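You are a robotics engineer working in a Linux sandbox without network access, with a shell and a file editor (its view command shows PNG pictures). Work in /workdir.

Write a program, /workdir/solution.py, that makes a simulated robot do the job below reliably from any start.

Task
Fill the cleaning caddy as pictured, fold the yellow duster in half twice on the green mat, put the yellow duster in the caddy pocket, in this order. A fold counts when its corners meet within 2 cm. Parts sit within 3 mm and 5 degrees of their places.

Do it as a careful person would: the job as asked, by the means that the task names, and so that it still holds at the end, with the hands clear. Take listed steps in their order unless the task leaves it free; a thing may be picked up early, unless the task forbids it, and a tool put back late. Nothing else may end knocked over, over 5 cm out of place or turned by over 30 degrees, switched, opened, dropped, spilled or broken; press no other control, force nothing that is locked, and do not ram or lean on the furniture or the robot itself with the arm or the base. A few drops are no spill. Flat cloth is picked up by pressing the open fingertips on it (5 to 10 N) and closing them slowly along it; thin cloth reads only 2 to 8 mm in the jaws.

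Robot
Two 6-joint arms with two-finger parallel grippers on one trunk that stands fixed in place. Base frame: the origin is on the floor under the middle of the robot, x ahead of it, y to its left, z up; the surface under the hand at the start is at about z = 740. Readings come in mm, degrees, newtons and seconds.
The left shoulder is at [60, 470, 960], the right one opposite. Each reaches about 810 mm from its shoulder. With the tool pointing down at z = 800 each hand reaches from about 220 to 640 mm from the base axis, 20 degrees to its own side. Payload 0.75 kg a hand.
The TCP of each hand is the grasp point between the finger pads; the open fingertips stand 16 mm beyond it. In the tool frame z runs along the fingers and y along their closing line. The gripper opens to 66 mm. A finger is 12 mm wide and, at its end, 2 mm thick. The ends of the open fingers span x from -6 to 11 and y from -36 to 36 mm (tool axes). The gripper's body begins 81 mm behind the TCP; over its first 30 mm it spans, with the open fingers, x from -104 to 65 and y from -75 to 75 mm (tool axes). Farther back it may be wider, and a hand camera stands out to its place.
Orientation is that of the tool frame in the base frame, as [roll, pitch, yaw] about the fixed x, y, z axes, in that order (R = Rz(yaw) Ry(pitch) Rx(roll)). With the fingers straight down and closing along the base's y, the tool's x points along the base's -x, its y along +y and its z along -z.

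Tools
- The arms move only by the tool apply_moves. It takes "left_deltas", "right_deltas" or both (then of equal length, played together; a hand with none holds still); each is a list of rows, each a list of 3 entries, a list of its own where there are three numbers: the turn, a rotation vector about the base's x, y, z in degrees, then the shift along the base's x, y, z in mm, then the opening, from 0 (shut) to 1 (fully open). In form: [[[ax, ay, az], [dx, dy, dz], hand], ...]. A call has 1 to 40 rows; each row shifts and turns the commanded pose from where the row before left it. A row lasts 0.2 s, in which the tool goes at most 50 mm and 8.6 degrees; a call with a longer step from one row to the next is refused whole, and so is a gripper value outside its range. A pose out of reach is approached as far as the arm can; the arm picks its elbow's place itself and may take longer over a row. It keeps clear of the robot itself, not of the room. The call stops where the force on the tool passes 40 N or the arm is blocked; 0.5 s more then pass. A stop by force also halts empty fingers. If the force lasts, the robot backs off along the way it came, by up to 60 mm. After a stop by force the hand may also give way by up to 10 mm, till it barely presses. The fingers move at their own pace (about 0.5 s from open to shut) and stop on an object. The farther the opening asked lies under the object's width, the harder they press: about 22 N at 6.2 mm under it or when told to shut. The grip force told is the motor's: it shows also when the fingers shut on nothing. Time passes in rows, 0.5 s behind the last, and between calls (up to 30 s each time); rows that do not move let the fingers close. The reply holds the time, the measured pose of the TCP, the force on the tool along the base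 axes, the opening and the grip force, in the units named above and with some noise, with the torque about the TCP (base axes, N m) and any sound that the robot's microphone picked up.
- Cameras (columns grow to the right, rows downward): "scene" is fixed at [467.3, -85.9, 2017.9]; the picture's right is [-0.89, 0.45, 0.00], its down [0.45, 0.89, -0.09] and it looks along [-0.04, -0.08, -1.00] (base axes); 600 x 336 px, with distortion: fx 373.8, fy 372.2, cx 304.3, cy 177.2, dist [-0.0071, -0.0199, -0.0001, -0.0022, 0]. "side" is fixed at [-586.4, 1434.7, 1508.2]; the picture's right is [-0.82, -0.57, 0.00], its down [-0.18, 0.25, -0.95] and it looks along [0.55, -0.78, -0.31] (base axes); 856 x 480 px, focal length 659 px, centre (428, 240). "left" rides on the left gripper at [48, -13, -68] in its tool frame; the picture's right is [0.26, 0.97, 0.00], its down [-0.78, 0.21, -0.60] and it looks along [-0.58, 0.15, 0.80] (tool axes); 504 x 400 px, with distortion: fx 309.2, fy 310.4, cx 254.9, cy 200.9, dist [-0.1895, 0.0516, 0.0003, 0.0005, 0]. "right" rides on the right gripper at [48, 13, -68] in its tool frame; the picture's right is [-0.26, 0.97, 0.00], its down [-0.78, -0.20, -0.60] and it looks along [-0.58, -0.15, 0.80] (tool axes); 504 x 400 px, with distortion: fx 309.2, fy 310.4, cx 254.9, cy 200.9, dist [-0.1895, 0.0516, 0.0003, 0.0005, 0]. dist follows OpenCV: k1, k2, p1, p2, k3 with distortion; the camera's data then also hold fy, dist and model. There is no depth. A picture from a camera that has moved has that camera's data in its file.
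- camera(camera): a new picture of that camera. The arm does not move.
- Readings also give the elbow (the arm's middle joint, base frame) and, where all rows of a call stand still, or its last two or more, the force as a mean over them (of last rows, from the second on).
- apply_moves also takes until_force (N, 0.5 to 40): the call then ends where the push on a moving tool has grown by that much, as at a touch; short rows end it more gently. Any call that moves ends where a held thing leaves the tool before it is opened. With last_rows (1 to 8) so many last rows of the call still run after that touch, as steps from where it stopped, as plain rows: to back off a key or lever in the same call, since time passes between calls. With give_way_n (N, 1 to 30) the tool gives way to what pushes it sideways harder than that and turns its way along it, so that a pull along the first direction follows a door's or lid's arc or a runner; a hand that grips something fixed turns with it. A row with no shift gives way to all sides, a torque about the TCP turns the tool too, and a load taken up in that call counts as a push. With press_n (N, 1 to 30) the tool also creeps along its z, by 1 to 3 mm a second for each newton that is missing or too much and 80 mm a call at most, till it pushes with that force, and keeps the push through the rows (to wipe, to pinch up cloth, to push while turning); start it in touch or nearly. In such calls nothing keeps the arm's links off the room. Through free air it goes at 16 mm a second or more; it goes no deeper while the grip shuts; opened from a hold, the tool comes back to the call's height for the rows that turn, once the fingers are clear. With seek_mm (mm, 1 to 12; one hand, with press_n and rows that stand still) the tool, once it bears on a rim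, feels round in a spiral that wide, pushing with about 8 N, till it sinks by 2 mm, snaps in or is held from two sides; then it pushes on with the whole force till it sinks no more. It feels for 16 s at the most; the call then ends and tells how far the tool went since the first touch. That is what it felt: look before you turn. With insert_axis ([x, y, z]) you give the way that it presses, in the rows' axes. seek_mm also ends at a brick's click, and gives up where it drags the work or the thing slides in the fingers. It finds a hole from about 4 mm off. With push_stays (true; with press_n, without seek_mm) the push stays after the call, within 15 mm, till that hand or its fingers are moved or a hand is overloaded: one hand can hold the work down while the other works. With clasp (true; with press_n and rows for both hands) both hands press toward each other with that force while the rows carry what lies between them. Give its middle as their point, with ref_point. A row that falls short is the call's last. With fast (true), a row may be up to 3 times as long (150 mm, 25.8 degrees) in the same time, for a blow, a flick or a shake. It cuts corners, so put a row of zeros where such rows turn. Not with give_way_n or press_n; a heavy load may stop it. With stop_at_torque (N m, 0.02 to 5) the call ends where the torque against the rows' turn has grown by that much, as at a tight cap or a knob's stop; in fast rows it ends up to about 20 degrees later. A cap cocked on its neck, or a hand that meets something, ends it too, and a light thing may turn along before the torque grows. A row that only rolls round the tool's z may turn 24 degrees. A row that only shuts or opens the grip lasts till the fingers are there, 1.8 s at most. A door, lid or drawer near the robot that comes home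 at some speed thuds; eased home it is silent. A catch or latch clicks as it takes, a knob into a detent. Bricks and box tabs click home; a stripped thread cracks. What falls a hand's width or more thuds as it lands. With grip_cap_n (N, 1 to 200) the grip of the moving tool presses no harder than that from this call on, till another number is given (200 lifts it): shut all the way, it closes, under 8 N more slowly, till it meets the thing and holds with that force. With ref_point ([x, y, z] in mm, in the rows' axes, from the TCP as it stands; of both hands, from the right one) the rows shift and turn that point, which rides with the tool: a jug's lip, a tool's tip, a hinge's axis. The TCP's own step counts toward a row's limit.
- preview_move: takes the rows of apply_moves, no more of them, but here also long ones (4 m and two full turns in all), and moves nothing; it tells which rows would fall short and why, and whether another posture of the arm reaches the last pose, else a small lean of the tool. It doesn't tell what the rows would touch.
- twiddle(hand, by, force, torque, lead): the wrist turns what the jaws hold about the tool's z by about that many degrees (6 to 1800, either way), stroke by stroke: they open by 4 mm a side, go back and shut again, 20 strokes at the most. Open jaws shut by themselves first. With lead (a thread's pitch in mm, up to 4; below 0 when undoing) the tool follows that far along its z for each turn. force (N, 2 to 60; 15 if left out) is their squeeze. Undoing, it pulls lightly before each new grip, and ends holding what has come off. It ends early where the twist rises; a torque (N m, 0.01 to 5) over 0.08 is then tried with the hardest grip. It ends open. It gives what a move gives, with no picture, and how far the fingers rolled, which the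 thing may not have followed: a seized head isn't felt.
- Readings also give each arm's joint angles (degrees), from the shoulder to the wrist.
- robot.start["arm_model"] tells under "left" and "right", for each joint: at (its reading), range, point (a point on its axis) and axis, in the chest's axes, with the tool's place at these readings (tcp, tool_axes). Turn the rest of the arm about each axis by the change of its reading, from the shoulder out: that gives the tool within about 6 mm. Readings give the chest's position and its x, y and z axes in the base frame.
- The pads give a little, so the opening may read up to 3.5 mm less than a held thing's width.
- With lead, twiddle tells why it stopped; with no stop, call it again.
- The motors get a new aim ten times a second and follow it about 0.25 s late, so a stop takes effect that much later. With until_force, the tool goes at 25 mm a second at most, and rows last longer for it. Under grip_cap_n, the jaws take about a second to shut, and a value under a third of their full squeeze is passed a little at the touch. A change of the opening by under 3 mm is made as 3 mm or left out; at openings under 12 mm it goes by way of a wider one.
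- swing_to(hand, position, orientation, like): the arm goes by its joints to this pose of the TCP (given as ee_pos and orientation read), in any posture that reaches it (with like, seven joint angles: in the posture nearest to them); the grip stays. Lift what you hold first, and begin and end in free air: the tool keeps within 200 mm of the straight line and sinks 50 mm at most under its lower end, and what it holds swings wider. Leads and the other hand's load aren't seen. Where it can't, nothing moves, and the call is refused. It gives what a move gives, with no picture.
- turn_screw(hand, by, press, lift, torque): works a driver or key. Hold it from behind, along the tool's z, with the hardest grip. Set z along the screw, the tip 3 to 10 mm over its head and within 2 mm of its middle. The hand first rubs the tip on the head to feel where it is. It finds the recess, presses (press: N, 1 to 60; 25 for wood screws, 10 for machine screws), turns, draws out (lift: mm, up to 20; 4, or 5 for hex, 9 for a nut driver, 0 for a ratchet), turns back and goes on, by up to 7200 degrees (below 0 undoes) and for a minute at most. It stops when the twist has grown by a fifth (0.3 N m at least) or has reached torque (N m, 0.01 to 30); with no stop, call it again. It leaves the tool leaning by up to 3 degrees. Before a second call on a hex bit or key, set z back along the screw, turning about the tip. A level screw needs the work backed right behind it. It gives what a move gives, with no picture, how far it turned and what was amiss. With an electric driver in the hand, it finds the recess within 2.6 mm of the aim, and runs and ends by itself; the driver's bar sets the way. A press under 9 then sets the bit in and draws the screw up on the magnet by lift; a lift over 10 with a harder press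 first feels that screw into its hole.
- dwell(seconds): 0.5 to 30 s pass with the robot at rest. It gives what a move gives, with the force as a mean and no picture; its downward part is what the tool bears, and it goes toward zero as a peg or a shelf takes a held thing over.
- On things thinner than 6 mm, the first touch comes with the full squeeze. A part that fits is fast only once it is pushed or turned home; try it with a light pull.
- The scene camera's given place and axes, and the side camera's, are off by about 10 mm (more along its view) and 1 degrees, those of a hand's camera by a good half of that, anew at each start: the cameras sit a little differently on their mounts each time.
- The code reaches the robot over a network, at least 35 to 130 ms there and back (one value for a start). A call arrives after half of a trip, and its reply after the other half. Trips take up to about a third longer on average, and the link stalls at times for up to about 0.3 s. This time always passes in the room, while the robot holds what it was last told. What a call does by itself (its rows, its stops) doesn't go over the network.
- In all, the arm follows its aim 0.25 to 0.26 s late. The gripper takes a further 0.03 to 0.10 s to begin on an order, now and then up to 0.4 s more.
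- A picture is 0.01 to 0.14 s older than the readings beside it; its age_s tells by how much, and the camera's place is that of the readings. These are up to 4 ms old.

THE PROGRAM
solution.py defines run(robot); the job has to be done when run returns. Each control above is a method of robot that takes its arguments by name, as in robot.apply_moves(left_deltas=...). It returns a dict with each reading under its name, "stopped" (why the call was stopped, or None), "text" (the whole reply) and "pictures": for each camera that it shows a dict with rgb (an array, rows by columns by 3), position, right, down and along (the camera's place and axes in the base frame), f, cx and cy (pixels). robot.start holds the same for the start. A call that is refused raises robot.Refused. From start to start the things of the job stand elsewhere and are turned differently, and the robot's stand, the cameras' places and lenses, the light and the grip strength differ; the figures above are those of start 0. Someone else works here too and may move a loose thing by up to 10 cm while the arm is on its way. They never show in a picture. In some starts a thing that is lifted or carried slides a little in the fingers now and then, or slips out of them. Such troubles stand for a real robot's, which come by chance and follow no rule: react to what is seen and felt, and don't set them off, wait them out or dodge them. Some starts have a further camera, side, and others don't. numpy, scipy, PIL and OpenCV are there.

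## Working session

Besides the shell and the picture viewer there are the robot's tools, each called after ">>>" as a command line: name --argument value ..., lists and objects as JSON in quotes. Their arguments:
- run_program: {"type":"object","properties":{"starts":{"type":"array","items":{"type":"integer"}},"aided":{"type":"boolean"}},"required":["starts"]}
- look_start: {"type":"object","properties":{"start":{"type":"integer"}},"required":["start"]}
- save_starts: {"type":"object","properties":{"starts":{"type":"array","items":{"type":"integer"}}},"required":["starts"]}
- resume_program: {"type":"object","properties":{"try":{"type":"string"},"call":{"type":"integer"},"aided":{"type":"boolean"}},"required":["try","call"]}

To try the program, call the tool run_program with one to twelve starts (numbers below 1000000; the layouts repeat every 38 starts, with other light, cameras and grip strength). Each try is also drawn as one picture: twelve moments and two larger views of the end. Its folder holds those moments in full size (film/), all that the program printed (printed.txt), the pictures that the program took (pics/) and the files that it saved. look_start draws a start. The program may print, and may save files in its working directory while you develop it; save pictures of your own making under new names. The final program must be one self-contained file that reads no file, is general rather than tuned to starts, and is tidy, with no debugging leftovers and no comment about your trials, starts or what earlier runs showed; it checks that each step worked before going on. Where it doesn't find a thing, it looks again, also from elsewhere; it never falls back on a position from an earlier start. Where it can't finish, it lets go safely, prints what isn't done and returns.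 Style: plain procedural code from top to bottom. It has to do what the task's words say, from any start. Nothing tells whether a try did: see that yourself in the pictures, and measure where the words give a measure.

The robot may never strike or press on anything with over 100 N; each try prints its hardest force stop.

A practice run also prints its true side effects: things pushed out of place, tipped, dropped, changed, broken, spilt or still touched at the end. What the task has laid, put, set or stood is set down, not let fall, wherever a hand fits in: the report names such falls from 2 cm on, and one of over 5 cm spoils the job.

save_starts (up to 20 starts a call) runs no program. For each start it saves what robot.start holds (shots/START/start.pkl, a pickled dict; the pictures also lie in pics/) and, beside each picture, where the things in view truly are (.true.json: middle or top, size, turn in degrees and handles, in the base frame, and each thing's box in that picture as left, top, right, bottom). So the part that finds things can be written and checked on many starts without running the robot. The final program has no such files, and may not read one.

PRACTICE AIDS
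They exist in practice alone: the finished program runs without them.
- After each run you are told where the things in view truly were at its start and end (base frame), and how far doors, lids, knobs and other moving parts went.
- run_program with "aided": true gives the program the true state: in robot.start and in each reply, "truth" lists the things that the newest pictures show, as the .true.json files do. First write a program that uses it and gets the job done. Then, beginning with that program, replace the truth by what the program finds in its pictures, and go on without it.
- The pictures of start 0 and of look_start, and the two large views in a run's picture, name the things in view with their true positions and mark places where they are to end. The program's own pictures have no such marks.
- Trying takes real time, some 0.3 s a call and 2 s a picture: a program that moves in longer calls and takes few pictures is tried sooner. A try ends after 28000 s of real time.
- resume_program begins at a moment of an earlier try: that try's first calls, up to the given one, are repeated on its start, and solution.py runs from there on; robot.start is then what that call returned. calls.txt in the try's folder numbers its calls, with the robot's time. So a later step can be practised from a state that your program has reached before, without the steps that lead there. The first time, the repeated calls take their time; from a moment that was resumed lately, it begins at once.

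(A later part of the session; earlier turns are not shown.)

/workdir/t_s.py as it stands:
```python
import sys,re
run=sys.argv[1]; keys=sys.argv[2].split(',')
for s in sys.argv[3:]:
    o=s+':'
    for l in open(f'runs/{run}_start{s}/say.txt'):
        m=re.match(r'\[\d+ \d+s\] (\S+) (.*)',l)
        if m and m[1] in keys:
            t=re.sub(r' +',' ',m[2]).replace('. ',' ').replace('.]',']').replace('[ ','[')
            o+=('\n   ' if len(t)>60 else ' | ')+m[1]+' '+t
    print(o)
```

>>> run_program --starts '[1,4,7,8,9,12,13,14,15,19,20,22]' --aided true

```text
start 1: the program ran to its end; ended at 1369 s after 671 calls; force stops 0; side effects: none; picture: runs/035_start1/film.png
truly, at the start (base frame, mm): cleaning caddy middle [454.0, -427.0, 753.0], turned 91.0 degrees; contact spray can middle [535.0, 214.0, 792.0], turned -46.0 degrees; key polish bottle middle [466.0, 107.0, 788.0], turned 100.0 degrees; swab tube middle [693.0, 181.0, 782.0], turned 66.0 degrees; key brush middle [515.0, 309.0, 786.0], turned 68.0 degrees; head cleaner bottle middle [622.0, 248.0, 775.0], turned 74.0 degrees; fader grease pot middle [319.0, 132.0, 763.0], turned -145.0 degrees; dust blower middle [622.0, 160.0, 794.0], turned 43.0 degrees; cleaning cassette box middle [337.0, 254.0, 773.0], turned -65.0 degrees; screen wipes pack middle [390.0, 117.0, 770.0], turned 102.0 degrees; yellow duster middle [461.0, -136.0, 743.0], its own corners [[304.0, -2.0, 743.0], [326.0, -282.0, 744.0], [609.0, -265.0, 743.0], [587.0, 15.0, 743.0]], 100% lying open; green mat top [460.0, -135.0, 742.0], turned -90.0 degrees; caddy pocket top [527.0, -427.0, 746.0], turned 91.0 degrees; yellow patch plug middle [387.0, 584.0, 745.0], turned -176.0 degrees; yellow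 patch plug middle [343.0, 584.0, 745.0], turned -177.0 degrees; modular synth middle [490.0, 755.0, 772.0], turned -90.0 degrees
truly, at the end (base frame, mm): cleaning caddy middle [446.0, -427.0, 753.0], turned 91.0 degrees; contact spray can middle [303.0, -502.0, 798.0], turned 150.0 degrees; key polish bottle middle [302.0, -448.0, 794.0], turned 11.0 degrees; swab tube middle [301.0, -399.0, 788.0], turned 10.0 degrees; key brush middle [301.0, -353.0, 792.0], turned -6.0 degrees; head cleaner bottle middle [359.0, -502.0, 781.0], turned -44.0 degrees; fader grease pot middle [360.0, -444.0, 769.0], turned -174.0 degrees; dust blower middle [356.0, -372.0, 800.0], turned -31.0 degrees; cleaning cassette box middle [408.0, -467.0, 779.0], turned -89.0 degrees; screen wipes pack middle [406.0, -367.0, 776.0], turned -89.0 degrees; yellow duster middle [530.0, -418.0, 751.0], its own corners [[470.0, -362.0, 748.0], [460.0, -363.0, 758.0], [455.0, -366.0, 757.0], [472.0, -379.0, 747.0]], 29% lying open; green mat top [460.0, -135.0, 742.0], turned -90.0 degrees; caddy pocket top [520.0, -426.0, 746.0], turned 91.0 degrees; yellow patch plug middle [343.0, 584.0, 745.0], turned -177.0 degrees; yellow patch plug middle [387.0, 584.0, 745.0], turned -176.0 degrees; yellow patch lead middle [365.0, 487.0, 742.0]
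the fader grease pot does not go into its hole; trying again
the fader grease pot does not go into its hole; trying again
stopped in row 11 (right hand): the held thing left the tool; the commanded pose is now the measured one; trying again
duster True calls 671

start 4: the program ran to its end; ended at 1158 s after 561 calls; force stops 0; side effects: none; picture: runs/035_start4/film.png
truly, at the start (base frame, mm): cleaning caddy middle [506.0, -346.0, 753.0], turned -80.0 degrees; contact spray can middle [547.0, 263.0, 792.0], turned 139.0 degrees; key polish bottle middle [698.0, 427.0, 788.0], turned -55.0 degrees; swab tube middle [631.0, 353.0, 782.0], turned -105.0 degrees; key brush middle [330.0, 244.0, 786.0], turned 56.0 degrees; head cleaner bottle middle [282.0, 333.0, 775.0], turned -39.0 degrees; fader grease pot middle [353.0, 305.0, 763.0], turned 107.0 degrees; dust blower middle [612.0, 463.0, 794.0], turned -40.0 degrees; cleaning cassette box middle [405.0, 398.0, 773.0], turned -111.0 degrees; screen wipes pack middle [467.0, 275.0, 770.0], turned 78.0 degrees; yellow duster middle [481.0, 18.0, 743.0], its own corners [[319.0, 145.0, 743.0], [352.0, -134.0, 744.0], [635.0, -105.0, 743.0], [601.0, 174.0, 743.0]], 100% lying open; green mat top [460.0, 15.0, 742.0], turned -90.0 degrees; caddy pocket top [434.0, -359.0, 746.0], turned -80.0 degrees
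truly, at the end (base frame, mm): cleaning caddy middle [508.0, -346.0, 753.0], turned -80.0 degrees; contact spray can middle [639.0, -251.0, 798.0], turned 57.0 degrees; key polish bottle middle [649.0, -304.0, 794.0], turned -162.0 degrees; swab tube middle [656.0, -353.0, 788.0], turned 119.0 degrees; key brush middle [664.0, -397.0, 792.0], turned -9.0 degrees; head cleaner bottle middle [584.0, -257.0, 781.0], turned -104.0 degrees; fader grease pot middle [590.0, -315.0, 769.0], turned -1.0 degrees; dust blower middle [605.0, -386.0, 800.0], turned -149.0 degrees; cleaning cassette box middle [539.0, -300.0, 779.0], turned -80.0 degrees; screen wipes pack middle [558.0, -398.0, 776.0], turned 99.0 degrees; yellow duster middle [442.0, -355.0, 750.0], its own corners [[378.0, -295.0, 749.0], [372.0, -297.0, 769.0], [367.0, -301.0, 762.0], [379.0, -311.0, 747.0]], 28% lying open; green mat top [460.0, 15.0, 742.0], turned -90.0 degrees; caddy pocket top [436.0, -358.0, 746.0], turned -80.0 degrees; yellow patch lead middle [365.0, 637.0, 742.0]; yellow patch plug middle [343.0, 734.0, 745.0], turned -177.0 degrees; yellow patch plug middle [387.0, 734.0, 745.0], turned -176.0 degrees
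an arm fell short of its goal; trying again
duster True calls 561

start 7: the program ran to its end; ended at 1023 s after 488 calls; force stops 0; side effects: none; picture: runs/035_start7/film.png
truly, at the start (base frame, mm): cleaning caddy middle [473.0, -357.0, 753.0], turned -84.0 degrees; contact spray can middle [543.0, 362.0, 792.0], turned 81.0 degrees; key polish bottle middle [475.0, 301.0, 788.0], turned -53.0 degrees; swab tube middle [368.0, 369.0, 782.0], turned -47.0 degrees; key brush middle [684.0, 293.0, 786.0], turned 179.0 degrees; head cleaner bottle middle [593.0, 316.0, 775.0], turned 91.0 degrees; fader grease pot middle [294.0, 228.0, 763.0], turned -141.0 degrees; dust blower middle [317.0, 438.0, 794.0], turned -31.0 degrees; cleaning cassette box middle [452.0, 413.0, 773.0], turned -81.0 degrees; screen wipes pack middle [392.0, 285.0, 770.0], turned 8.0 degrees; yellow duster middle [481.0, 5.0, 743.0], its own corners [[325.0, 140.0, 743.0], [345.0, -140.0, 744.0], [628.0, -125.0, 743.0], [608.0, 155.0, 743.0]], 100% lying open; green mat top [460.0, 15.0, 742.0], turned -90.0 degrees; caddy pocket top [400.0, -365.0, 746.0], turned -84.0 degrees
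truly, at the end (base frame, mm): cleaning caddy middle [476.0, -356.0, 753.0], turned -83.0 degrees; contact spray can middle [612.0, -269.0, 798.0], turned 57.0 degrees; key polish bottle middle [618.0, -322.0, 794.0], turned -152.0 degrees; swab tube middle [623.0, -372.0, 788.0], turned -57.0 degrees; key brush middle [628.0, -416.0, 792.0], turned 80.0 degrees; head cleaner bottle middle [556.0, -273.0, 781.0], turned 7.0 degrees; fader grease pot middle [561.0, -331.0, 769.0], turned 164.0 degrees; dust blower middle [572.0, -401.0, 800.0], turned -162.0 degrees; cleaning cassette box middle [512.0, -311.0, 779.0], turned 97.0 degrees; screen wipes pack middle [523.0, -411.0, 776.0], turned -84.0 degrees; yellow duster middle [409.0, -361.0, 751.0], its own corners [[346.0, -303.0, 747.0], [340.0, -305.0, 758.0], [335.0, -309.0, 757.0], [347.0, -319.0, 747.0]], 28% lying open; green mat top [460.0, 15.0, 742.0], turned -90.0 degrees; caddy pocket top [403.0, -365.0, 746.0], turned -83.0 degrees; yellow patch lead middle [365.0, 637.0, 742.0]; yellow patch plug middle [343.0, 734.0, 745.0], turned -177.0 degrees; yellow patch plug middle [387.0, 734.0, 745.0], turned -176.0 degrees
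duster True calls 488

start 8: the program ran to its end; ended at 1091 s after 494 calls; force stops 0; side effects: none; picture: runs/035_start8/film.png
truly, at the start (base frame, mm): cleaning caddy middle [471.0, -354.0, 753.0], turned -93.0 degrees; contact spray can middle [411.0, 274.0, 792.0], turned -85.0 degrees; key polish bottle middle [676.0, 283.0, 788.0], turned -27.0 degrees; swab tube middle [443.0, 385.0, 782.0], turned 121.0 degrees; key brush middle [607.0, 301.0, 786.0], turned -102.0 degrees; head cleaner bottle middle [668.0, 382.0, 775.0], turned -65.0 degrees; fader grease pot middle [291.0, 241.0, 763.0], turned -171.0 degrees; dust blower middle [542.0, 297.0, 794.0], turned 157.0 degrees; cleaning cassette box middle [327.0, 380.0, 773.0], turned -53.0 degrees; screen wipes pack middle [591.0, 217.0, 771.0], turned 42.0 degrees; yellow duster middle [474.0, -22.0, 743.0], its own corners [[317.0, 111.0, 743.0], [340.0, -169.0, 744.0], [623.0, -150.0, 743.0], [600.0, 130.0, 743.0]], 100% lying open; green mat top [460.0, 15.0, 742.0], turned -90.0 degrees; caddy pocket top [398.0, -350.0, 746.0], turned -93.0 degrees; yellow patch plug middle [343.0, 734.0, 745.0], turned -177.0 degrees; yellow patch plug middle [387.0, 734.0, 745.0], turned -176.0 degrees; yellow patch lead middle [365.0, 637.0, 742.0]
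truly, at the end (base frame, mm): cleaning caddy middle [473.0, -354.0, 753.0], turned -93.0 degrees; contact spray can middle [622.0, -292.0, 798.0], turned -102.0 degrees; key polish bottle middle [619.0, -344.0, 794.0], turned -153.0 degrees; swab tube middle [618.0, -394.0, 788.0], turned 103.0 degrees; key brush middle [614.0, -438.0, 792.0], turned 164.0 degrees; head cleaner bottle middle [566.0, -286.0, 781.0], turned -159.0 degrees; fader grease pot middle [562.0, -343.0, 769.0], turned 64.0 degrees; dust blower middle [560.0, -415.0, 800.0], turned 50.0 degrees; cleaning cassette box middle [515.0, -317.0, 779.0], turned -92.0 degrees; screen wipes pack middle [511.0, -416.0, 776.0], turned -95.0 degrees; yellow duster middle [397.0, -353.0, 751.0], its own corners [[346.0, -279.0, 747.0], [340.0, -285.0, 761.0], [333.0, -288.0, 759.0], [334.0, -292.0, 747.0]], 27% lying open; green mat top [460.0, 15.0, 742.0], turned -90.0 degrees; caddy pocket top [400.0, -350.0, 746.0], turned -93.0 degrees; yellow patch lead middle [365.0, 637.0, 742.0]; yellow patch plug middle [343.0, 734.0, 745.0], turned -177.0 degrees; yellow patch plug middle [387.0, 734.0, 745.0], turned -176.0 degrees
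duster True calls 494

start 9: the program ran to its end; ended at 957 s after 441 calls; force stops 0; side effects: none; picture: runs/035_start9/film.png
truly, at the start (base frame, mm): cleaning caddy middle [548.0, -442.0, 753.0], turned 100.0 degrees; contact spray can middle [321.0, 179.0, 792.0], turned 97.0 degrees; key polish bottle middle [556.0, 334.0, 788.0], turned 69.0 degrees; swab tube middle [721.0, 346.0, 782.0], turned -73.0 degrees; key brush middle [720.0, 283.0, 786.0], turned -155.0 degrees; head cleaner bottle middle [601.0, 258.0, 775.0], turned 149.0 degrees; fader grease pot middle [306.0, 303.0, 763.0], turned 7.0 degrees; dust blower middle [519.0, 171.0, 794.0], turned -111.0 degrees; cleaning cassette box middle [453.0, 266.0, 773.0], turned -44.0 degrees; screen wipes pack middle [298.0, 122.0, 771.0], turned -138.0 degrees; yellow duster middle [438.0, -76.0, 743.0], its own corners [[281.0, 58.0, 743.0], [303.0, -223.0, 744.0], [587.0, -204.0, 743.0], [564.0, 76.0, 743.0]], 100% lying open; green mat top [460.0, -85.0, 742.0], turned -90.0 degrees; caddy pocket top [621.0, -429.0, 746.0], turned 100.0 degrees; yellow patch plug middle [343.0, 634.0, 745.0], turned -177.0 degrees; yellow patch plug middle [387.0, 634.0, 745.0], turned -176.0 degrees; modular synth middle [490.0, 805.0, 772.0], turned -90.0 degrees
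truly, at the end (base frame, mm): cleaning caddy middle [537.0, -435.0, 753.0], turned 103.0 degrees; contact spray can middle [412.0, -538.0, 798.0], turned 126.0 degrees; key polish bottle middle [401.0, -487.0, 794.0], turned -38.0 degrees; swab tube middle [390.0, -438.0, 788.0], turned 105.0 degrees; key brush middle [379.0, -394.0, 792.0], turned 113.0 degrees; head cleaner bottle middle [468.0, -527.0, 781.0], turned -49.0 degrees; fader grease pot middle [457.0, -471.0, 769.0], turned -69.0 degrees; dust blower middle [438.0, -401.0, 800.0], turned 172.0 degrees; cleaning cassette box middle [509.0, -484.0, 779.0], turned -77.0 degrees; screen wipes pack middle [485.0, -385.0, 776.0], turned 103.0 degrees; yellow duster middle [614.0, -416.0, 750.0], its own corners [[540.0, -361.0, 748.0], [536.0, -369.0, 758.0], [536.0, -375.0, 759.0], [549.0, -381.0, 748.0]], 28% lying open; green mat top [460.0, -85.0, 742.0], turned -90.0 degrees; caddy pocket top [609.0, -419.0, 746.0], turned 103.0 degrees; yellow patch plug middle [343.0, 634.0, 745.0], turned -177.0 degrees; yellow patch plug middle [387.0, 634.0, 745.0], turned -176.0 degrees; yellow patch lead middle [365.0, 537.0, 742.0]
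duster True calls 441

start 12: the program ran to its end; ended at 992 s after 468 calls; force stops 0; side effects: none; picture: runs/035_start12/film.png
truly, at the start (base frame, mm): cleaning caddy middle [472.0, -394.0, 753.0], turned -102.0 degrees; contact spray can middle [317.0, 220.0, 794.0], turned -133.0 degrees; key polish bottle middle [495.0, 256.0, 788.0], turned -109.0 degrees; swab tube middle [379.0, 246.0, 782.0], turned 180.0 degrees; key brush middle [718.0, 295.0, 786.0], turned -171.0 degrees; head cleaner bottle middle [291.0, 109.0, 777.0], turned -91.0 degrees; fader grease pot middle [570.0, 417.0, 763.0], turned 29.0 degrees; dust blower middle [582.0, 340.0, 794.0], turned 8.0 degrees; cleaning cassette box middle [410.0, 349.0, 773.0], turned -80.0 degrees; screen wipes pack middle [350.0, 369.0, 770.0], turned -87.0 degrees; yellow duster middle [448.0, 17.0, 743.0], its own corners [[297.0, 157.0, 743.0], [307.0, -124.0, 744.0], [591.0, -118.0, 743.0], [580.0, 163.0, 743.0]], 100% lying open; green mat top [460.0, 15.0, 742.0], turned -90.0 degrees; caddy pocket top [400.0, -378.0, 746.0], turned -102.0 degrees
truly, at the end (base frame, mm): cleaning caddy middle [472.0, -394.0, 753.0], turned -102.0 degrees; contact spray can middle [629.0, -356.0, 798.0], turned 170.0 degrees; key polish bottle middle [618.0, -406.0, 794.0], turned 159.0 degrees; swab tube middle [609.0, -455.0, 788.0], turned 166.0 degrees; key brush middle [598.0, -498.0, 792.0], turned 71.0 degrees; head cleaner bottle middle [576.0, -341.0, 781.0], turned -150.0 degrees; fader grease pot middle [562.0, -396.0, 769.0], turned -44.0 degrees; dust blower middle [547.0, -467.0, 800.0], turned -141.0 degrees; cleaning cassette box middle [520.0, -363.0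, 779.0], turned -103.0 degrees; screen wipes pack middle [498.0, -461.0, 776.0], turned -103.0 degrees; yellow duster middle [410.0, -373.0, 751.0], its own corners [[370.0, -295.0, 747.0], [356.0, -295.0, 756.0], [352.0, -295.0, 749.0], [358.0, -311.0, 748.0]], 28% lying open; green mat top [460.0, 15.0, 742.0], turned -90.0 degrees; caddy pocket top [401.0, -378.0, 746.0], turned -102.0 degrees; yellow patch lead middle [365.0, 637.0, 742.0]; orange patch lead middle [455.0, 562.0, 742.0]; purple patch lead middle [545.0, 562.0, 742.0]
duster True calls 468

start 13: the program ran to its end; ended at 1002 s after 484 calls; force stops 0; side effects: none; picture: runs/035_start13/film.png
truly, at the start (base frame, mm): cleaning caddy middle [493.0, -381.0, 753.0], turned 98.0 degrees; contact spray can middle [501.0, 388.0, 792.0], turned 17.0 degrees; key polish bottle middle [542.0, 319.0, 788.0], turned 108.0 degrees; swab tube middle [539.0, 250.0, 782.0], turned -68.0 degrees; key brush middle [678.0, 272.0, 786.0], turned 136.0 degrees; head cleaner bottle middle [477.0, 281.0, 775.0], turned 9.0 degrees; fader grease pot middle [721.0, 402.0, 763.0], turned -109.0 degrees; dust blower middle [322.0, 346.0, 794.0], turned -117.0 degrees; cleaning cassette box middle [415.0, 317.0, 773.0], turned -89.0 degrees; screen wipes pack middle [359.0, 270.0, 770.0], turned -178.0 degrees; yellow duster middle [451.0, 4.0, 743.0], its own corners [[283.0, 124.0, 743.0], [330.0, -154.0, 744.0], [610.0, -111.0, 743.0], [563.0, 166.0, 743.0]], 100% lying open; green mat top [460.0, 15.0, 742.0], turned -90.0 degrees; caddy pocket top [566.0, -370.0, 746.0], turned 98.0 degrees
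truly, at the end (base frame, mm): cleaning caddy middle [494.0, -381.0, 753.0], turned 98.0 degrees; contact spray can middle [360.0, -472.0, 798.0], turned -170.0 degrees; key polish bottle middle [353.0, -421.0, 794.0], turned 26.0 degrees; swab tube middle [346.0, -371.0, 788.0], turned -75.0 degrees; key brush middle [339.0, -326.0, 792.0], turned 70.0 degrees; head cleaner bottle middle [416.0, -466.0, 781.0], turned -118.0 degrees; fader grease pot middle [409.0, -408.0, 769.0], turned 139.0 degrees; dust blower middle [397.0, -338.0, 800.0], turned 176.0 degrees; cleaning cassette box middle [460.0, -426.0, 779.0], turned -81.0 degrees; screen wipes pack middle [445.0, -327.0, 776.0], turned 98.0 degrees; yellow duster middle [574.0, -356.0, 752.0], its own corners [[505.0, -311.0, 749.0], [491.0, -315.0, 764.0], [490.0, -316.0, 759.0], [507.0, -323.0, 747.0]], 28% lying open; green mat top [460.0, 15.0, 742.0], turned -90.0 degrees; caddy pocket top [566.0, -370.0, 746.0], turned 98.0 degrees; yellow patch lead middle [365.0, 637.0, 742.0]; orange patch lead middle [455.0, 562.0, 742.0]; purple patch lead middle [545.0, 562.0, 742.0]
duster True calls 484

start 14: the program ran to its end; ended at 3953 s after 2155 calls; force stops 0; side effects: care cloth is still touched; picture: runs/035_start14/film.png
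truly, at the start (base frame, mm): cleaning caddy middle [454.0, -395.0, 753.0], turned -90.0 degrees; contact spray can middle [581.0, 119.0, 794.0], turned 177.0 degrees; key polish bottle middle [589.0, 223.0, 788.0], turned 159.0 degrees; swab tube middle [678.0, 237.0, 782.0], turned 82.0 degrees; key brush middle [399.0, 177.0, 786.0], turned 143.0 degrees; head cleaner bottle middle [281.0, 139.0, 775.0], turned -158.0 degrees; fader grease pot middle [583.0, 336.0, 763.0], turned 110.0 degrees; dust blower middle [336.0, 296.0, 794.0], turned -111.0 degrees; cleaning cassette box middle [423.0, 312.0, 773.0], turned -78.0 degrees; screen wipes pack middle [502.0, 164.0, 770.0], turned -63.0 degrees; yellow duster middle [475.0, -93.0, 743.0], its own corners [[313.0, 35.0, 743.0], [346.0, -244.0, 744.0], [628.0, -216.0, 743.0], [595.0, 63.0, 743.0]], 100% lying open; green mat top [460.0, -85.0, 742.0], turned -90.0 degrees; caddy pocket top [381.0, -395.0, 746.0], turned -90.0 degrees; modular synth middle [490.0, 805.0, 772.0], turned -90.0 degrees; yellow patch plug middle [387.0, 634.0, 745.0], turned -176.0 degrees; yellow patch plug middle [343.0, 634.0, 745.0], turned -177.0 degrees
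truly, at the end (base frame, mm): cleaning caddy middle [467.0, -392.0, 753.0], turned -91.0 degrees; contact spray can middle [614.0, -324.0, 798.0], turned 145.0 degrees; key polish bottle middle [612.0, -376.0, 794.0], turned 82.0 degrees; swab tube middle [611.0, -428.0, 788.0], turned 66.0 degrees; key brush middle [609.0, -472.0, 792.0], turned 66.0 degrees; head cleaner bottle middle [557.0, -320.0, 781.0], turned 126.0 degrees; fader grease pot middle [554.0, -379.0, 769.0], turned 17.0 degrees; dust blower middle [554.0, -451.0, 800.0], turned 154.0 degrees; cleaning cassette box middle [409.0, -22.0, 776.0], turned -150.0 degrees; screen wipes pack middle [315.0, 60.0, 772.0], turned -46.0 degrees; yellow duster middle [453.0, -96.0, 744.0], its own corners [[363.0, 75.0, 743.0], [292.0, -197.0, 744.0], [551.0, -260.0, 743.0], [599.0, 17.0, 743.0]], 94% lying open; green mat top [460.0, -85.0, 742.0], turned -90.0 degrees; caddy pocket top [393.0, -390.0, 746.0], turned -91.0 degrees; caddy leaflet middle [744.0, -85.0, 873.0], turned -90.0 degrees; orange patch lead middle [455.0, 462.0, 742.0]; purple patch lead middle [545.0, 462.0, 742.0]
the screen wipes pack does not go into its hole; trying again
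the screen wipes pack does not go into its hole; trying again
the screen wipes pack does not go into its hole; trying again
the screen wipes pack does not go into its hole; trying again
the screen wipes pack does not go into its hole; trying again
the screen wipes pack does not go into its hole; trying again
the screen wipes pack does not go into its hole; trying again
the screen wipes pack does not go into its hole; trying again
the screen wipes pack does not go into its hole; trying again
the screen wipes pack does not go into its hole; trying again
the screen wipes pack does not go into its hole; trying again
FAILED screen wipes pack
the cleaning cassette box does not go into its hole; trying again
the cleaning cassette box does not go into its hole; trying again
the cleaning cassette box does not go into its hole; trying again
the cleaning cassette box does not go into its hole; trying again
the cleaning cassette box does not go into its hole; trying again
the cleaning cassette box does not go into its hole; trying again
the cleaning cassette box does not go into its hole; trying again
the cleaning cassette box does not go into its hole; trying again
the cleaning cassette box does not go into its hole; trying again
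the cleaning cassette box does not go into its hole; trying again
the cleaning cassette box does not go into its hole; trying again
FAILED cleaning cassette box
the left hand has not got hold of the duster; trying again
the left hand has not got hold of the duster; trying again
the right hand has not got hold of the duster; trying again
the left hand has not got hold of the duster; trying again
the right hand has not got hold of the duster; trying again
the right hand has not got hold of the duster; trying again
the left hand has not got hold of the duster; trying again
the right hand has not got hold of the duster; trying again
the right hand has not got hold of the duster; trying again
duster False calls 2155

start 15: the program ran to its end; ended at 1044 s after 464 calls; force stops 0; side effects: none; picture: runs/035_start15/film.png
truly, at the start (base frame, mm): cleaning caddy middle [478.0, -471.0, 753.0], turned -85.0 degrees; contact spray can middle [483.0, 131.0, 792.0], turned -180.0 degrees; key polish bottle middle [694.0, 194.0, 788.0], turned -71.0 degrees; swab tube middle [296.0, 270.0, 782.0], turned 74.0 degrees; key brush middle [295.0, 156.0, 786.0], turned -83.0 degrees; head cleaner bottle middle [586.0, 341.0, 775.0], turned -116.0 degrees; fader grease pot middle [679.0, 410.0, 763.0], turned 124.0 degrees; dust blower middle [438.0, 189.0, 794.0], turned 171.0 degrees; cleaning cassette box middle [509.0, 281.0, 773.0], turned -68.0 degrees; screen wipes pack middle [363.0, 163.0, 770.0], turned -84.0 degrees; yellow duster middle [446.0, -95.0, 743.0], its own corners [[295.0, 46.0, 743.0], [305.0, -235.0, 744.0], [589.0, -230.0, 743.0], [578.0, 51.0, 743.0]], 100% lying open; green mat top [460.0, -85.0, 742.0], turned -90.0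 degrees; caddy pocket top [405.0, -477.0, 746.0], turned -85.0 degrees; caddy leaflet middle [744.0, -85.0, 873.0], turned -90.0 degrees
truly, at the end (base frame, mm): cleaning caddy middle [479.0, -471.0, 753.0], turned -84.0 degrees; contact spray can middle [618.0, -385.0, 798.0], turned 46.0 degrees; key polish bottle middle [621.0, -438.0, 794.0], turned -65.0 degrees; swab tube middle [626.0, -488.0, 788.0], turned -87.0 degrees; key brush middle [630.0, -532.0, 792.0], turned -169.0 degrees; head cleaner bottle middle [562.0, -389.0, 781.0], turned 143.0 degrees; fader grease pot middle [565.0, -447.0, 769.0], turned 9.0 degrees; dust blower middle [573.0, -518.0, 800.0], turned 71.0 degrees; cleaning cassette box middle [515.0, -427.0, 779.0], turned 96.0 degrees; screen wipes pack middle [526.0, -528.0, 776.0], turned -85.0 degrees; yellow duster middle [410.0, -473.0, 752.0], its own corners [[349.0, -414.0, 748.0], [340.0, -420.0, 753.0], [337.0, -424.0, 753.0], [350.0, -430.0, 747.0]], 28% lying open; green mat top [460.0, -85.0, 742.0], turned -90.0 degrees; caddy pocket top [406.0, -478.0, 746.0], turned -84.0 degrees; yellow patch plug middle [343.0, 634.0, 745.0], turned -177.0 degrees; yellow patch plug middle [387.0, 634.0, 745.0], turned -176.0 degrees; yellow patch lead middle [365.0, 537.0, 742.0]
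duster True calls 464

start 19: the program ran to its end; ended at 1214 s after 549 calls; force stops 3, the hardest at 40 N; side effects: none; picture: runs/035_start19/film.png
truly, at the start (base frame, mm): cleaning caddy middle [528.0, -528.0, 753.0], turned -82.0 degrees; contact spray can middle [281.0, 149.0, 792.0], turned 72.0 degrees; key polish bottle middle [514.0, 255.0, 788.0], turned 165.0 degrees; swab tube middle [446.0, 125.0, 782.0], turned 69.0 degrees; key brush middle [517.0, 108.0, 786.0], turned 135.0 degrees; head cleaner bottle middle [569.0, 129.0, 775.0], turned 9.0 degrees; fader grease pot middle [626.0, 246.0, 763.0], turned -4.0 degrees; dust blower middle [378.0, 120.0, 794.0], turned -99.0 degrees; cleaning cassette box middle [456.0, 211.0, 773.0], turned -86.0 degrees; screen wipes pack middle [404.0, 190.0, 770.0], turned -125.0 degrees; yellow duster middle [454.0, -145.0, 743.0], its own corners [[304.0, -3.0, 743.0], [311.0, -284.0, 744.0], [595.0, -282.0, 743.0], [588.0, -1.0, 743.0]], 100% lying open; green mat top [460.0, -135.0, 742.0], turned -90.0 degrees; caddy pocket top [455.0, -538.0, 746.0], turned -82.0 degrees; yellow patch plug middle [387.0, 584.0, 745.0], turned -176.0 degrees; yellow patch plug middle [343.0, 584.0, 745.0], turned -177.0 degrees; modular synth middle [490.0, 755.0, 772.0], turned -90.0 degrees
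truly, at the end (base frame, mm): cleaning caddy middle [527.0, -527.0, 753.0], turned -82.0 degrees; contact spray can middle [662.0, -438.0, 798.0], turned 5.0 degrees; key polish bottle middle [669.0, -488.0, 794.0], turned 50.0 degrees; swab tube middle [675.0, -538.0, 788.0], turned -58.0 degrees; key brush middle [682.0, -584.0, 792.0], turned 36.0 degrees; head cleaner bottle middle [607.0, -443.0, 781.0], turned -73.0 degrees; fader grease pot middle [611.0, -500.0, 769.0], turned -120.0 degrees; dust blower middle [623.0, -572.0, 800.0], turned -166.0 degrees; cleaning cassette box middle [562.0, -483.0, 779.0], turned 98.0 degrees; screen wipes pack middle [575.0, -582.0, 776.0], turned -83.0 degrees; yellow duster middle [448.0, -140.0, 747.0], its own corners [[345.0, 8.0, 743.0], [372.0, -273.0, 744.0], [511.0, -298.0, 743.0], [564.0, -22.0, 743.0]], 69% lying open; green mat top [460.0, -135.0, 742.0], turned -90.0 degrees; caddy pocket top [454.0, -537.0, 746.0], turned -82.0 degrees; yellow patch plug middle [343.0, 584.0, 745.0], turned -177.0 degrees; yellow patch plug middle [387.0, 584.0, 745.0], turned -176.0 degrees; yellow patch lead middle [365.0, 487.0, 742.0]
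stopped in row 6 (right hand): the held thing left the tool; the commanded pose is now the measured one; trying again
the contact spray can is not where it was; trying again
the fingers missed the fader grease pot; trying again
stopped in row 9 (left hand): the force on the tool passed its limit at 40 N (the readings are from after the stop); the commanded pose is now the measured one; trying again
stopped in row 7 (left hand): the force on the tool passed its limit at 40 N (the readings are from after the stop); the commanded pose is now the measured one; trying again
stopped in row 11 (left hand): the force on the tool passed its limit at 40 N (the readings are from after the stop); the commanded pose is now the measured one; trying again
the duster lies out of the reach of both hands; trying again
the duster lies out of the reach of both hands; trying again
the duster lies out of the reach of both hands; trying again
the duster lies out of the reach of both hands; trying again
the duster lies out of the reach of both hands; trying again
the duster lies out of the reach of both hands; trying again
duster False calls 549

start 20: the program ran to its end; ended at 1717 s after 894 calls; force stops 0; side effects: none; picture: runs/035_start20/film.png
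truly, at the start (base frame, mm): cleaning caddy middle [512.0, -436.0, 753.0], turned -85.0 degrees; contact spray can middle [564.0, 238.0, 792.0], turned 75.0 degrees; key polish bottle middle [525.0, 363.0, 788.0], turned 2.0 degrees; swab tube middle [696.0, 285.0, 782.0], turned 120.0 degrees; key brush middle [466.0, 152.0, 786.0], turned -76.0 degrees; head cleaner bottle middle [393.0, 396.0, 775.0], turned 44.0 degrees; fader grease pot middle [308.0, 193.0, 763.0], turned 118.0 degrees; dust blower middle [383.0, 169.0, 794.0], turned 176.0 degrees; cleaning cassette box middle [487.0, 240.0, 773.0], turned -116.0 degrees; screen wipes pack middle [308.0, 269.0, 770.0], turned 86.0 degrees; yellow duster middle [450.0, -109.0, 743.0], its own corners [[293.0, 25.0, 743.0], [315.0, -255.0, 744.0], [598.0, -238.0, 743.0], [576.0, 42.0, 743.0]], 100% lying open; green mat top [460.0, -85.0, 742.0], turned -90.0 degrees; caddy pocket top [439.0, -443.0, 746.0], turned -85.0 degrees; orange patch lead middle [455.0, 462.0, 742.0]; purple patch lead middle [545.0, 462.0, 742.0]; caddy leaflet middle [741.0, -66.0, 873.0], turned -89.0 degrees
truly, at the end (base frame, mm): cleaning caddy middle [515.0, -436.0, 753.0], turned -85.0 degrees; contact spray can middle [654.0, -353.0, 798.0], turned 50.0 degrees; key polish bottle middle [658.0, -406.0, 794.0], turned -95.0 degrees; swab tube middle [662.0, -455.0, 788.0], turned -40.0 degrees; key brush middle [667.0, -500.0, 792.0], turned -132.0 degrees; head cleaner bottle middle [599.0, -355.0, 781.0], turned -51.0 degrees; fader grease pot middle [600.0, -414.0, 769.0], turned 63.0 degrees; dust blower middle [609.0, -485.0, 800.0], turned 5.0 degrees; cleaning cassette box middle [550.0, -394.0, 779.0], turned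 95.0 degrees; screen wipes pack middle [561.0, -493.0, 776.0], turned 95.0 degrees; yellow duster middle [427.0, -423.0, 752.0], its own corners [[366.0, -364.0, 748.0], [359.0, -367.0, 755.0], [355.0, -372.0, 757.0], [368.0, -380.0, 747.0]], 27% lying open; green mat top [460.0, -85.0, 742.0], turned -90.0 degrees; caddy pocket top [442.0, -443.0, 746.0], turned -85.0 degrees; yellow patch plug middle [343.0, 634.0, 745.0], turned -177.0 degrees; yellow patch plug middle [387.0, 634.0, 745.0], turned -176.0 degrees; yellow patch lead middle [365.0, 537.0, 742.0]
stopped in row 8 (left hand): the held thing left the tool; the commanded pose is now the measured one; trying again
the dust blower is not where it was; trying again
the screen wipes pack does not go into its hole; trying again
the screen wipes pack does not go into its hole; trying again
the screen wipes pack does not go into its hole; trying again
the screen wipes pack does not go into its hole; trying again
the screen wipes pack does not go into its hole; trying again
an arm fell short of its goal; trying again
the duster's lowest layer was not caught; trying again
duster True calls 894

start 22: the program ran to its end; ended at 2385 s after 1221 calls; force stops 0; side effects: none; picture: runs/035_start22/film.png
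truly, at the start (base frame, mm): cleaning caddy middle [495.0, -355.0, 753.0], turned -76.0 degrees; contact spray can middle [596.0, 337.0, 792.0], turned 48.0 degrees; key polish bottle middle [492.0, 408.0, 788.0], turned -14.0 degrees; swab tube middle [599.0, 433.0, 782.0], turned 35.0 degrees; key brush middle [703.0, 279.0, 786.0], turned 42.0 degrees; head cleaner bottle middle [428.0, 326.0, 775.0], turned -176.0 degrees; fader grease pot middle [308.0, 259.0, 763.0], turned -23.0 degrees; dust blower middle [685.0, 468.0, 794.0], turned 156.0 degrees; cleaning cassette box middle [297.0, 394.0, 773.0], turned -74.0 degrees; screen wipes pack middle [517.0, 243.0, 770.0], turned -168.0 degrees; yellow duster middle [448.0, 44.0, 743.0], its own corners [[297.0, 185.0, 743.0], [307.0, -96.0, 744.0], [590.0, -92.0, 743.0], [581.0, 189.0, 743.0]], 100% lying open; green mat top [460.0, 15.0, 742.0], turned -90.0 degrees; caddy pocket top [423.0, -374.0, 746.0], turned -76.0 degrees; yellow patch plug middle [343.0, 734.0, 745.0], turned -177.0 degrees; yellow patch plug middle [387.0, 734.0, 745.0], turned -176.0 degrees; yellow patch lead middle [365.0, 637.0, 742.0]
truly, at the end (base frame, mm): cleaning caddy middle [495.0, -355.0, 753.0], turned -76.0 degrees; contact spray can middle [617.0, -249.0, 798.0], turned -13.0 degrees; key polish bottle middle [631.0, -302.0, 794.0], turned -120.0 degrees; swab tube middle [642.0, -349.0, 788.0], turned 20.0 degrees; key brush middle [655.0, -392.0, 792.0], turned -63.0 degrees; head cleaner bottle middle [564.0, -262.0, 781.0], turned 168.0 degrees; fader grease pot middle [577.0, -318.0, 769.0], turned -83.0 degrees; dust blower middle [595.0, -386.0, 800.0], turned 36.0 degrees; cleaning cassette box middle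 [364.0, 39.0, 749.0], turned -128.0 degrees; screen wipes pack middle [550.0, -404.0, 776.0], turned 104.0 degrees; yellow duster middle [380.0, -16.0, 749.0], its own corners [[355.0, 138.0, 743.0], [280.0, -123.0, 745.0], [277.0, -131.0, 743.0], [356.0, 132.0, 743.0]], 52% lying open; green mat top [460.0, 15.0, 742.0], turned -90.0 degrees; caddy pocket top [424.0, -374.0, 746.0], turned -76.0 degrees; yellow patch lead middle [365.0, 637.0, 742.0]; yellow patch plug middle [343.0, 734.0, 745.0], turned -177.0 degrees; yellow patch plug middle [387.0, 734.0, 745.0], turned -176.0 degrees
the cleaning cassette box does not go into its hole; trying again
the cleaning cassette box does not go into its hole; trying again
the cleaning cassette box does not go into its hole; trying again
the cleaning cassette box does not go into its hole; trying again
the cleaning cassette box does not go into its hole; trying again
the cleaning cassette box does not go into its hole; trying again
the cleaning cassette box does not go into its hole; trying again
the cleaning cassette box does not go into its hole; trying again
the cleaning cassette box does not go into its hole; trying again
the cleaning cassette box does not go into its hole; trying again
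the cleaning cassette box does not go into its hole; trying again
FAILED cleaning cassette box
the duster lies out of the reach of both hands; trying again
the duster lies out of the reach of both hands; trying again
the duster lies out of the reach of both hands; trying again
the duster lies out of the reach of both hands; trying again
the duster lies out of the reach of both hands; trying again
the duster lies out of the reach of both hands; trying again
the duster lies out of the reach of both hands; trying again
the duster lies out of the reach of both hands; trying again
duster False calls 1221
```

```bash
cd /workdir; python3 t_s.py 035 cfg,gaps,R,under 1 4 7 8 9 12 13 15 20 19 | cut -c1-330; for s in 1 4 7 8 9 12 13 14 15 19 20 22; do echo -n "$s: "; awk '/== /{n=$4" "$5} /STUCK/{c[n]++} END{for(k in c) printf "%s %d; ",k,c[k]; print ""}' runs/035_start$s/say.txt; done
```

```text
1: | cfg 46 4 0 9 25 25 8 50 | R pairs 284 284 | gaps 2.5 2.5 | R pairs 13 3 | gaps 3.9 2.0 | R [-2 -8 4] [-8 6 3] z749 max 15 | gaps 4.2 | under 0.20 [81 97 80 73] | R [-7 -19 2] [-7 5 5] z758 max 24
4: | cfg 46 5 0 25 25 25 0 62 | R pairs 283 284 | gaps 4.8 2.2 | R pairs 9 5 | gaps 5.3 1.9 | R [-2 -5 2] [-2 8 7] z749 max 11 | gaps 4.3 | under 0.04 [79 109 81 74] | R [-3 -14 1] [-5 7 6] z769 max 27
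7: | cfg 46 6 0 9 0 25 5 50 | R pairs 283 283 | gaps 2.4 2.2 | R pairs 10 4 | gaps 6.2 1.8 | R [3 -3 6] [-5 5 5] z749 max 12 | gaps 4.4 | under 0.08 [78 89 80 73] | R [-4 -14 1] [-5 7 6] z758 max 19
8: | cfg 46 4 0 42 25 25 0 66 | R pairs 284 284 | gaps 4.2 3.4 | R pairs 10 4 | gaps 2.9 4.2 | R [1 -2 0] [-20 -1 2] z749 max 22 | gaps 3.9 | under 0.02 [70 110 102 74] | R [1 -1 2] [-8 9 7] z761 max 20
9: | cfg 46 5 0 9 25 25 8 50 | R pairs 284 285 | gaps 2.2 3.2 | R pairs 11 4 | gaps 6.4 1.9 | R [-1 -5 3] [-5 6 7] z749 max 13 | gaps 4.2 | under 0.02 [79 87 79 72] | R [1 -17 -3] [-9 4 5] z759 max 22
12: | cfg 46 6 0 25 25 25 0 62 | R pairs 283 283 | gaps 2.2 4.1 | R pairs 8 4 | gaps 3.6 2.0 | R [-3 -8 4] [-7 5 2] z749 max 13 | gaps 3.4 | under 0.08 [79 110 100 82] | R [-8 -14 2] [-12 7 3] z756 max 20
13: | cfg 46 4 0 9 0 25 5 50 | R pairs 285 285 | gaps 3.1 2.7 | R pairs 9 4 | gaps 3.1 1.9 | R [1 -3 6] [-8 4 4] z749 max 13 | gaps 4.2 | under 0.14 [81 106 85 75] | R [-11 -18 0] [-10 0 1] z764 max 25
15: | cfg 46 6 0 9 25 25 8 50 | R pairs 283 284 | gaps 3.4 2.1 | R pairs 12 7 | gaps 3.4 1.8 | R [2 -3 3] [-9 3 6] z749 max 15 | gaps 3.4 | under 0.10 [83 83 81 75] | R [-3 -14 0] [-10 2 5] z753 max 16
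20: | cfg 46 5 0 9 0 25 5 50 | R pairs 284 284 | gaps 3.4 2.3 | R pairs 13 4 | gaps 6.5 2.0 | R [1 -4 3] [-8 4 6] z749 max 15 | gaps 4.0 | under 1.00 [3 87 80 74] | R [2 -14 0] [-9 3 6] z753 max 21 | gaps 4.7 | under 0.24 [85 86 89 77] | R [-4 -15 0] [-7 4 6] z757 max 18
19: | cfg 46 4 0 25 25 25 0 62 | R pairs 284 284 | gaps 2.0 2.2 | R pairs 256 222 | gaps 2.8 5.0 | R pairs 236 196 | gaps 6.2 4.6 | R pairs 221 141 | R pairs 221 141 | R pairs 221 141 | R pairs 221 141 | R pairs 221 141 | R pairs 221 141
1: fader grease 18; 
4: contact spray 3; key polish 1; screen wipes 3; 
7: fader grease 1; 
8: 
9: 
12: 
13: 
14: cleaning cassette 64; dust blower 6; screen wipes 77; 
15: screen wipes 1; 
19: screen wipes 3; 
20: key polish 2; screen wipes 36; 
22: cleaning cassette 59; screen wipes 2; 
```

```bash
cd /workdir; awk '/== screen/{p=1} p' runs/035_start14/say.txt | head -40 | cut -c1-200
```

```text
[383 743s] == screen wipes pack
[386 753s]    pin screen wipes pack [504.3 163.5 740.1] n 121 share 0.91 score 0.73 TRUTH [ 0.1 -0. ] tilt 0
[388 757s]    first [-0.6  1.5  0.2]
[388 757s]    grip left screen wipes pack tilt 1 [ 2.5  0.  40. ] off [-0.6  1.5  0.2]
[391 759s]    marks 90 [-1.6 -0.5  0.7] [ 0.4 -0.3  0.4]
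[394 764s]    held screen wipes pack gap 18.5 [0.1 0.  0. ] [-0.   0.1  0. ] share 1.00
[396 766s]    held screen wipes pack gap 18.5 [ 0.  0. -0.] [-0.  0. -0.] share 0.99
[397 768s]    set [317.9  66.7 742. ] off [-0.   1.8  0.9] [0.2 0.3 2.2]
[402 785s]    pin screen wipes pack [318.4  70.2 741.5] n 99 share 0.94 score 0.32 TRUTH [ 0.8 -0.2] tilt 0
[404 788s]    first [-1.1  2.   1.5]
[404 788s]    grip right screen wipes pack tilt 11 [ 0.   2.5 52.4] off [-1.1  2.   1.5]
[407 791s]    marks 95 [ 0.2 -0.6  0.7] [ 0.1  0.1 -1. ]
[410 800s]    held screen wipes pack gap 47.9 [ 0.1  0.1 -0.1] [-0.1 -0.1 -0. ] share 0.96
[410 800s]    caddy [-1.7 -1.5  0.3] n 81 share 0.93
[412 802s]    held screen wipes pack gap 47.9 [ 0.1  0.1 -0.1] [-0.1  0.1 -0. ] share 0.93
[412 802s]    caddy [-0.  -0.2  0.4] n 68 share 1.00
[416 809s]    STUCK [0. 0.] [-1.1  1.3  0.7] [-1.   0.9  0.   2.1] [-0.7  0.   1.  -3.8] [-0.7  0.2  3.1  2.7]
[419 813s]    held screen wipes pack gap 47.9 [ 0. -0.  0.] [ 0. -0. -0.] share 0.96
[419 813s]    caddy [-0.2  0.1  0. ] n 85 share 0.95
[421 815s]    held screen wipes pack gap 47.9 [ 0.1  0.  -0. ] [-0.   0.1  0. ] share 0.93
[421 815s]    caddy [ 0.3 -0.2  0.1] n 68 share 1.00
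[425 821s]    STUCK [-0.  0.] [-1.5  1.1  0.5] [-1.5  1.   1.2  2.6] [ 0.5 -1.3  0.9  4.6] [-0.3  0.8  3.1  4.2]
[428 825s]    held screen wipes pack gap 47.9 [-0. -0.  0.] [ 0. -0.  0.] share 0.96
[428 825s]    caddy [-0.2  0.3  0.1] n 83 share 0.98
[430 828s]    held screen wipes pack gap 47.9 [ 0.1  0.  -0. ] [0.  0.1 0. ] share 0.93
[430 828s]    caddy [-0.  -0.2 -0. ] n 67 share 1.00
[432 831s]    STUCK [ 0.1 -1.5] [-1.5  0.9  0.2] [-0.8 -0.7  3.1  3. ]
[435 836s]    held screen wipes pack gap 47.9 [-0.  -0.   0.1] [ 0.  -0.1  0. ] share 0.96
[435 836s]    caddy [0.  0.2 0.1] n 85 share 0.95
[437 838s]    held screen wipes pack gap 47.9 [ 0.1  0.  -0. ] [0.  0.1 0. ] share 0.93
[437 838s]    caddy [-0.   0.1  0. ] n 67 share 1.00
[441 845s]    STUCK [0.9 1.2] [-0.3  0.9  2. ] [-1.4  0.1  2.   2.8] [-1.3 -0.1  0.8  4.3] [-1.6 -0.4  2.8  3.1]
[444 849s]    held screen wipes pack gap 47.9 [ 0. -0.  0.] [ 0. -0.  0.] share 0.96
[444 849s]    caddy [-0.1 -0.1 -0. ] n 83 share 0.94
[446 852s] caddy score 0.81 [ 450.3 -393.2  766. ] TRUTH [-4.5  2.1] tilt 0
[448 858s]    held screen wipes pack gap 47.9 [ 0. -0. -0.] [0.  0.1 0. ] share 0.92
[448 858s]    caddy [ 0.7 -1.2  0.3] n 87 share 0.39
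[448 858s]    caddy [ 3.8 -2.6  0.4] n 74 share 0.91
[450 860s]    held screen wipes pack gap 47.9 [ 0.1  0.  -0. ] [-0.   0.1  0. ] share 0.91
[450 860s]    caddy [-0.  -0.1  0.7] n 65 share 0.98
```

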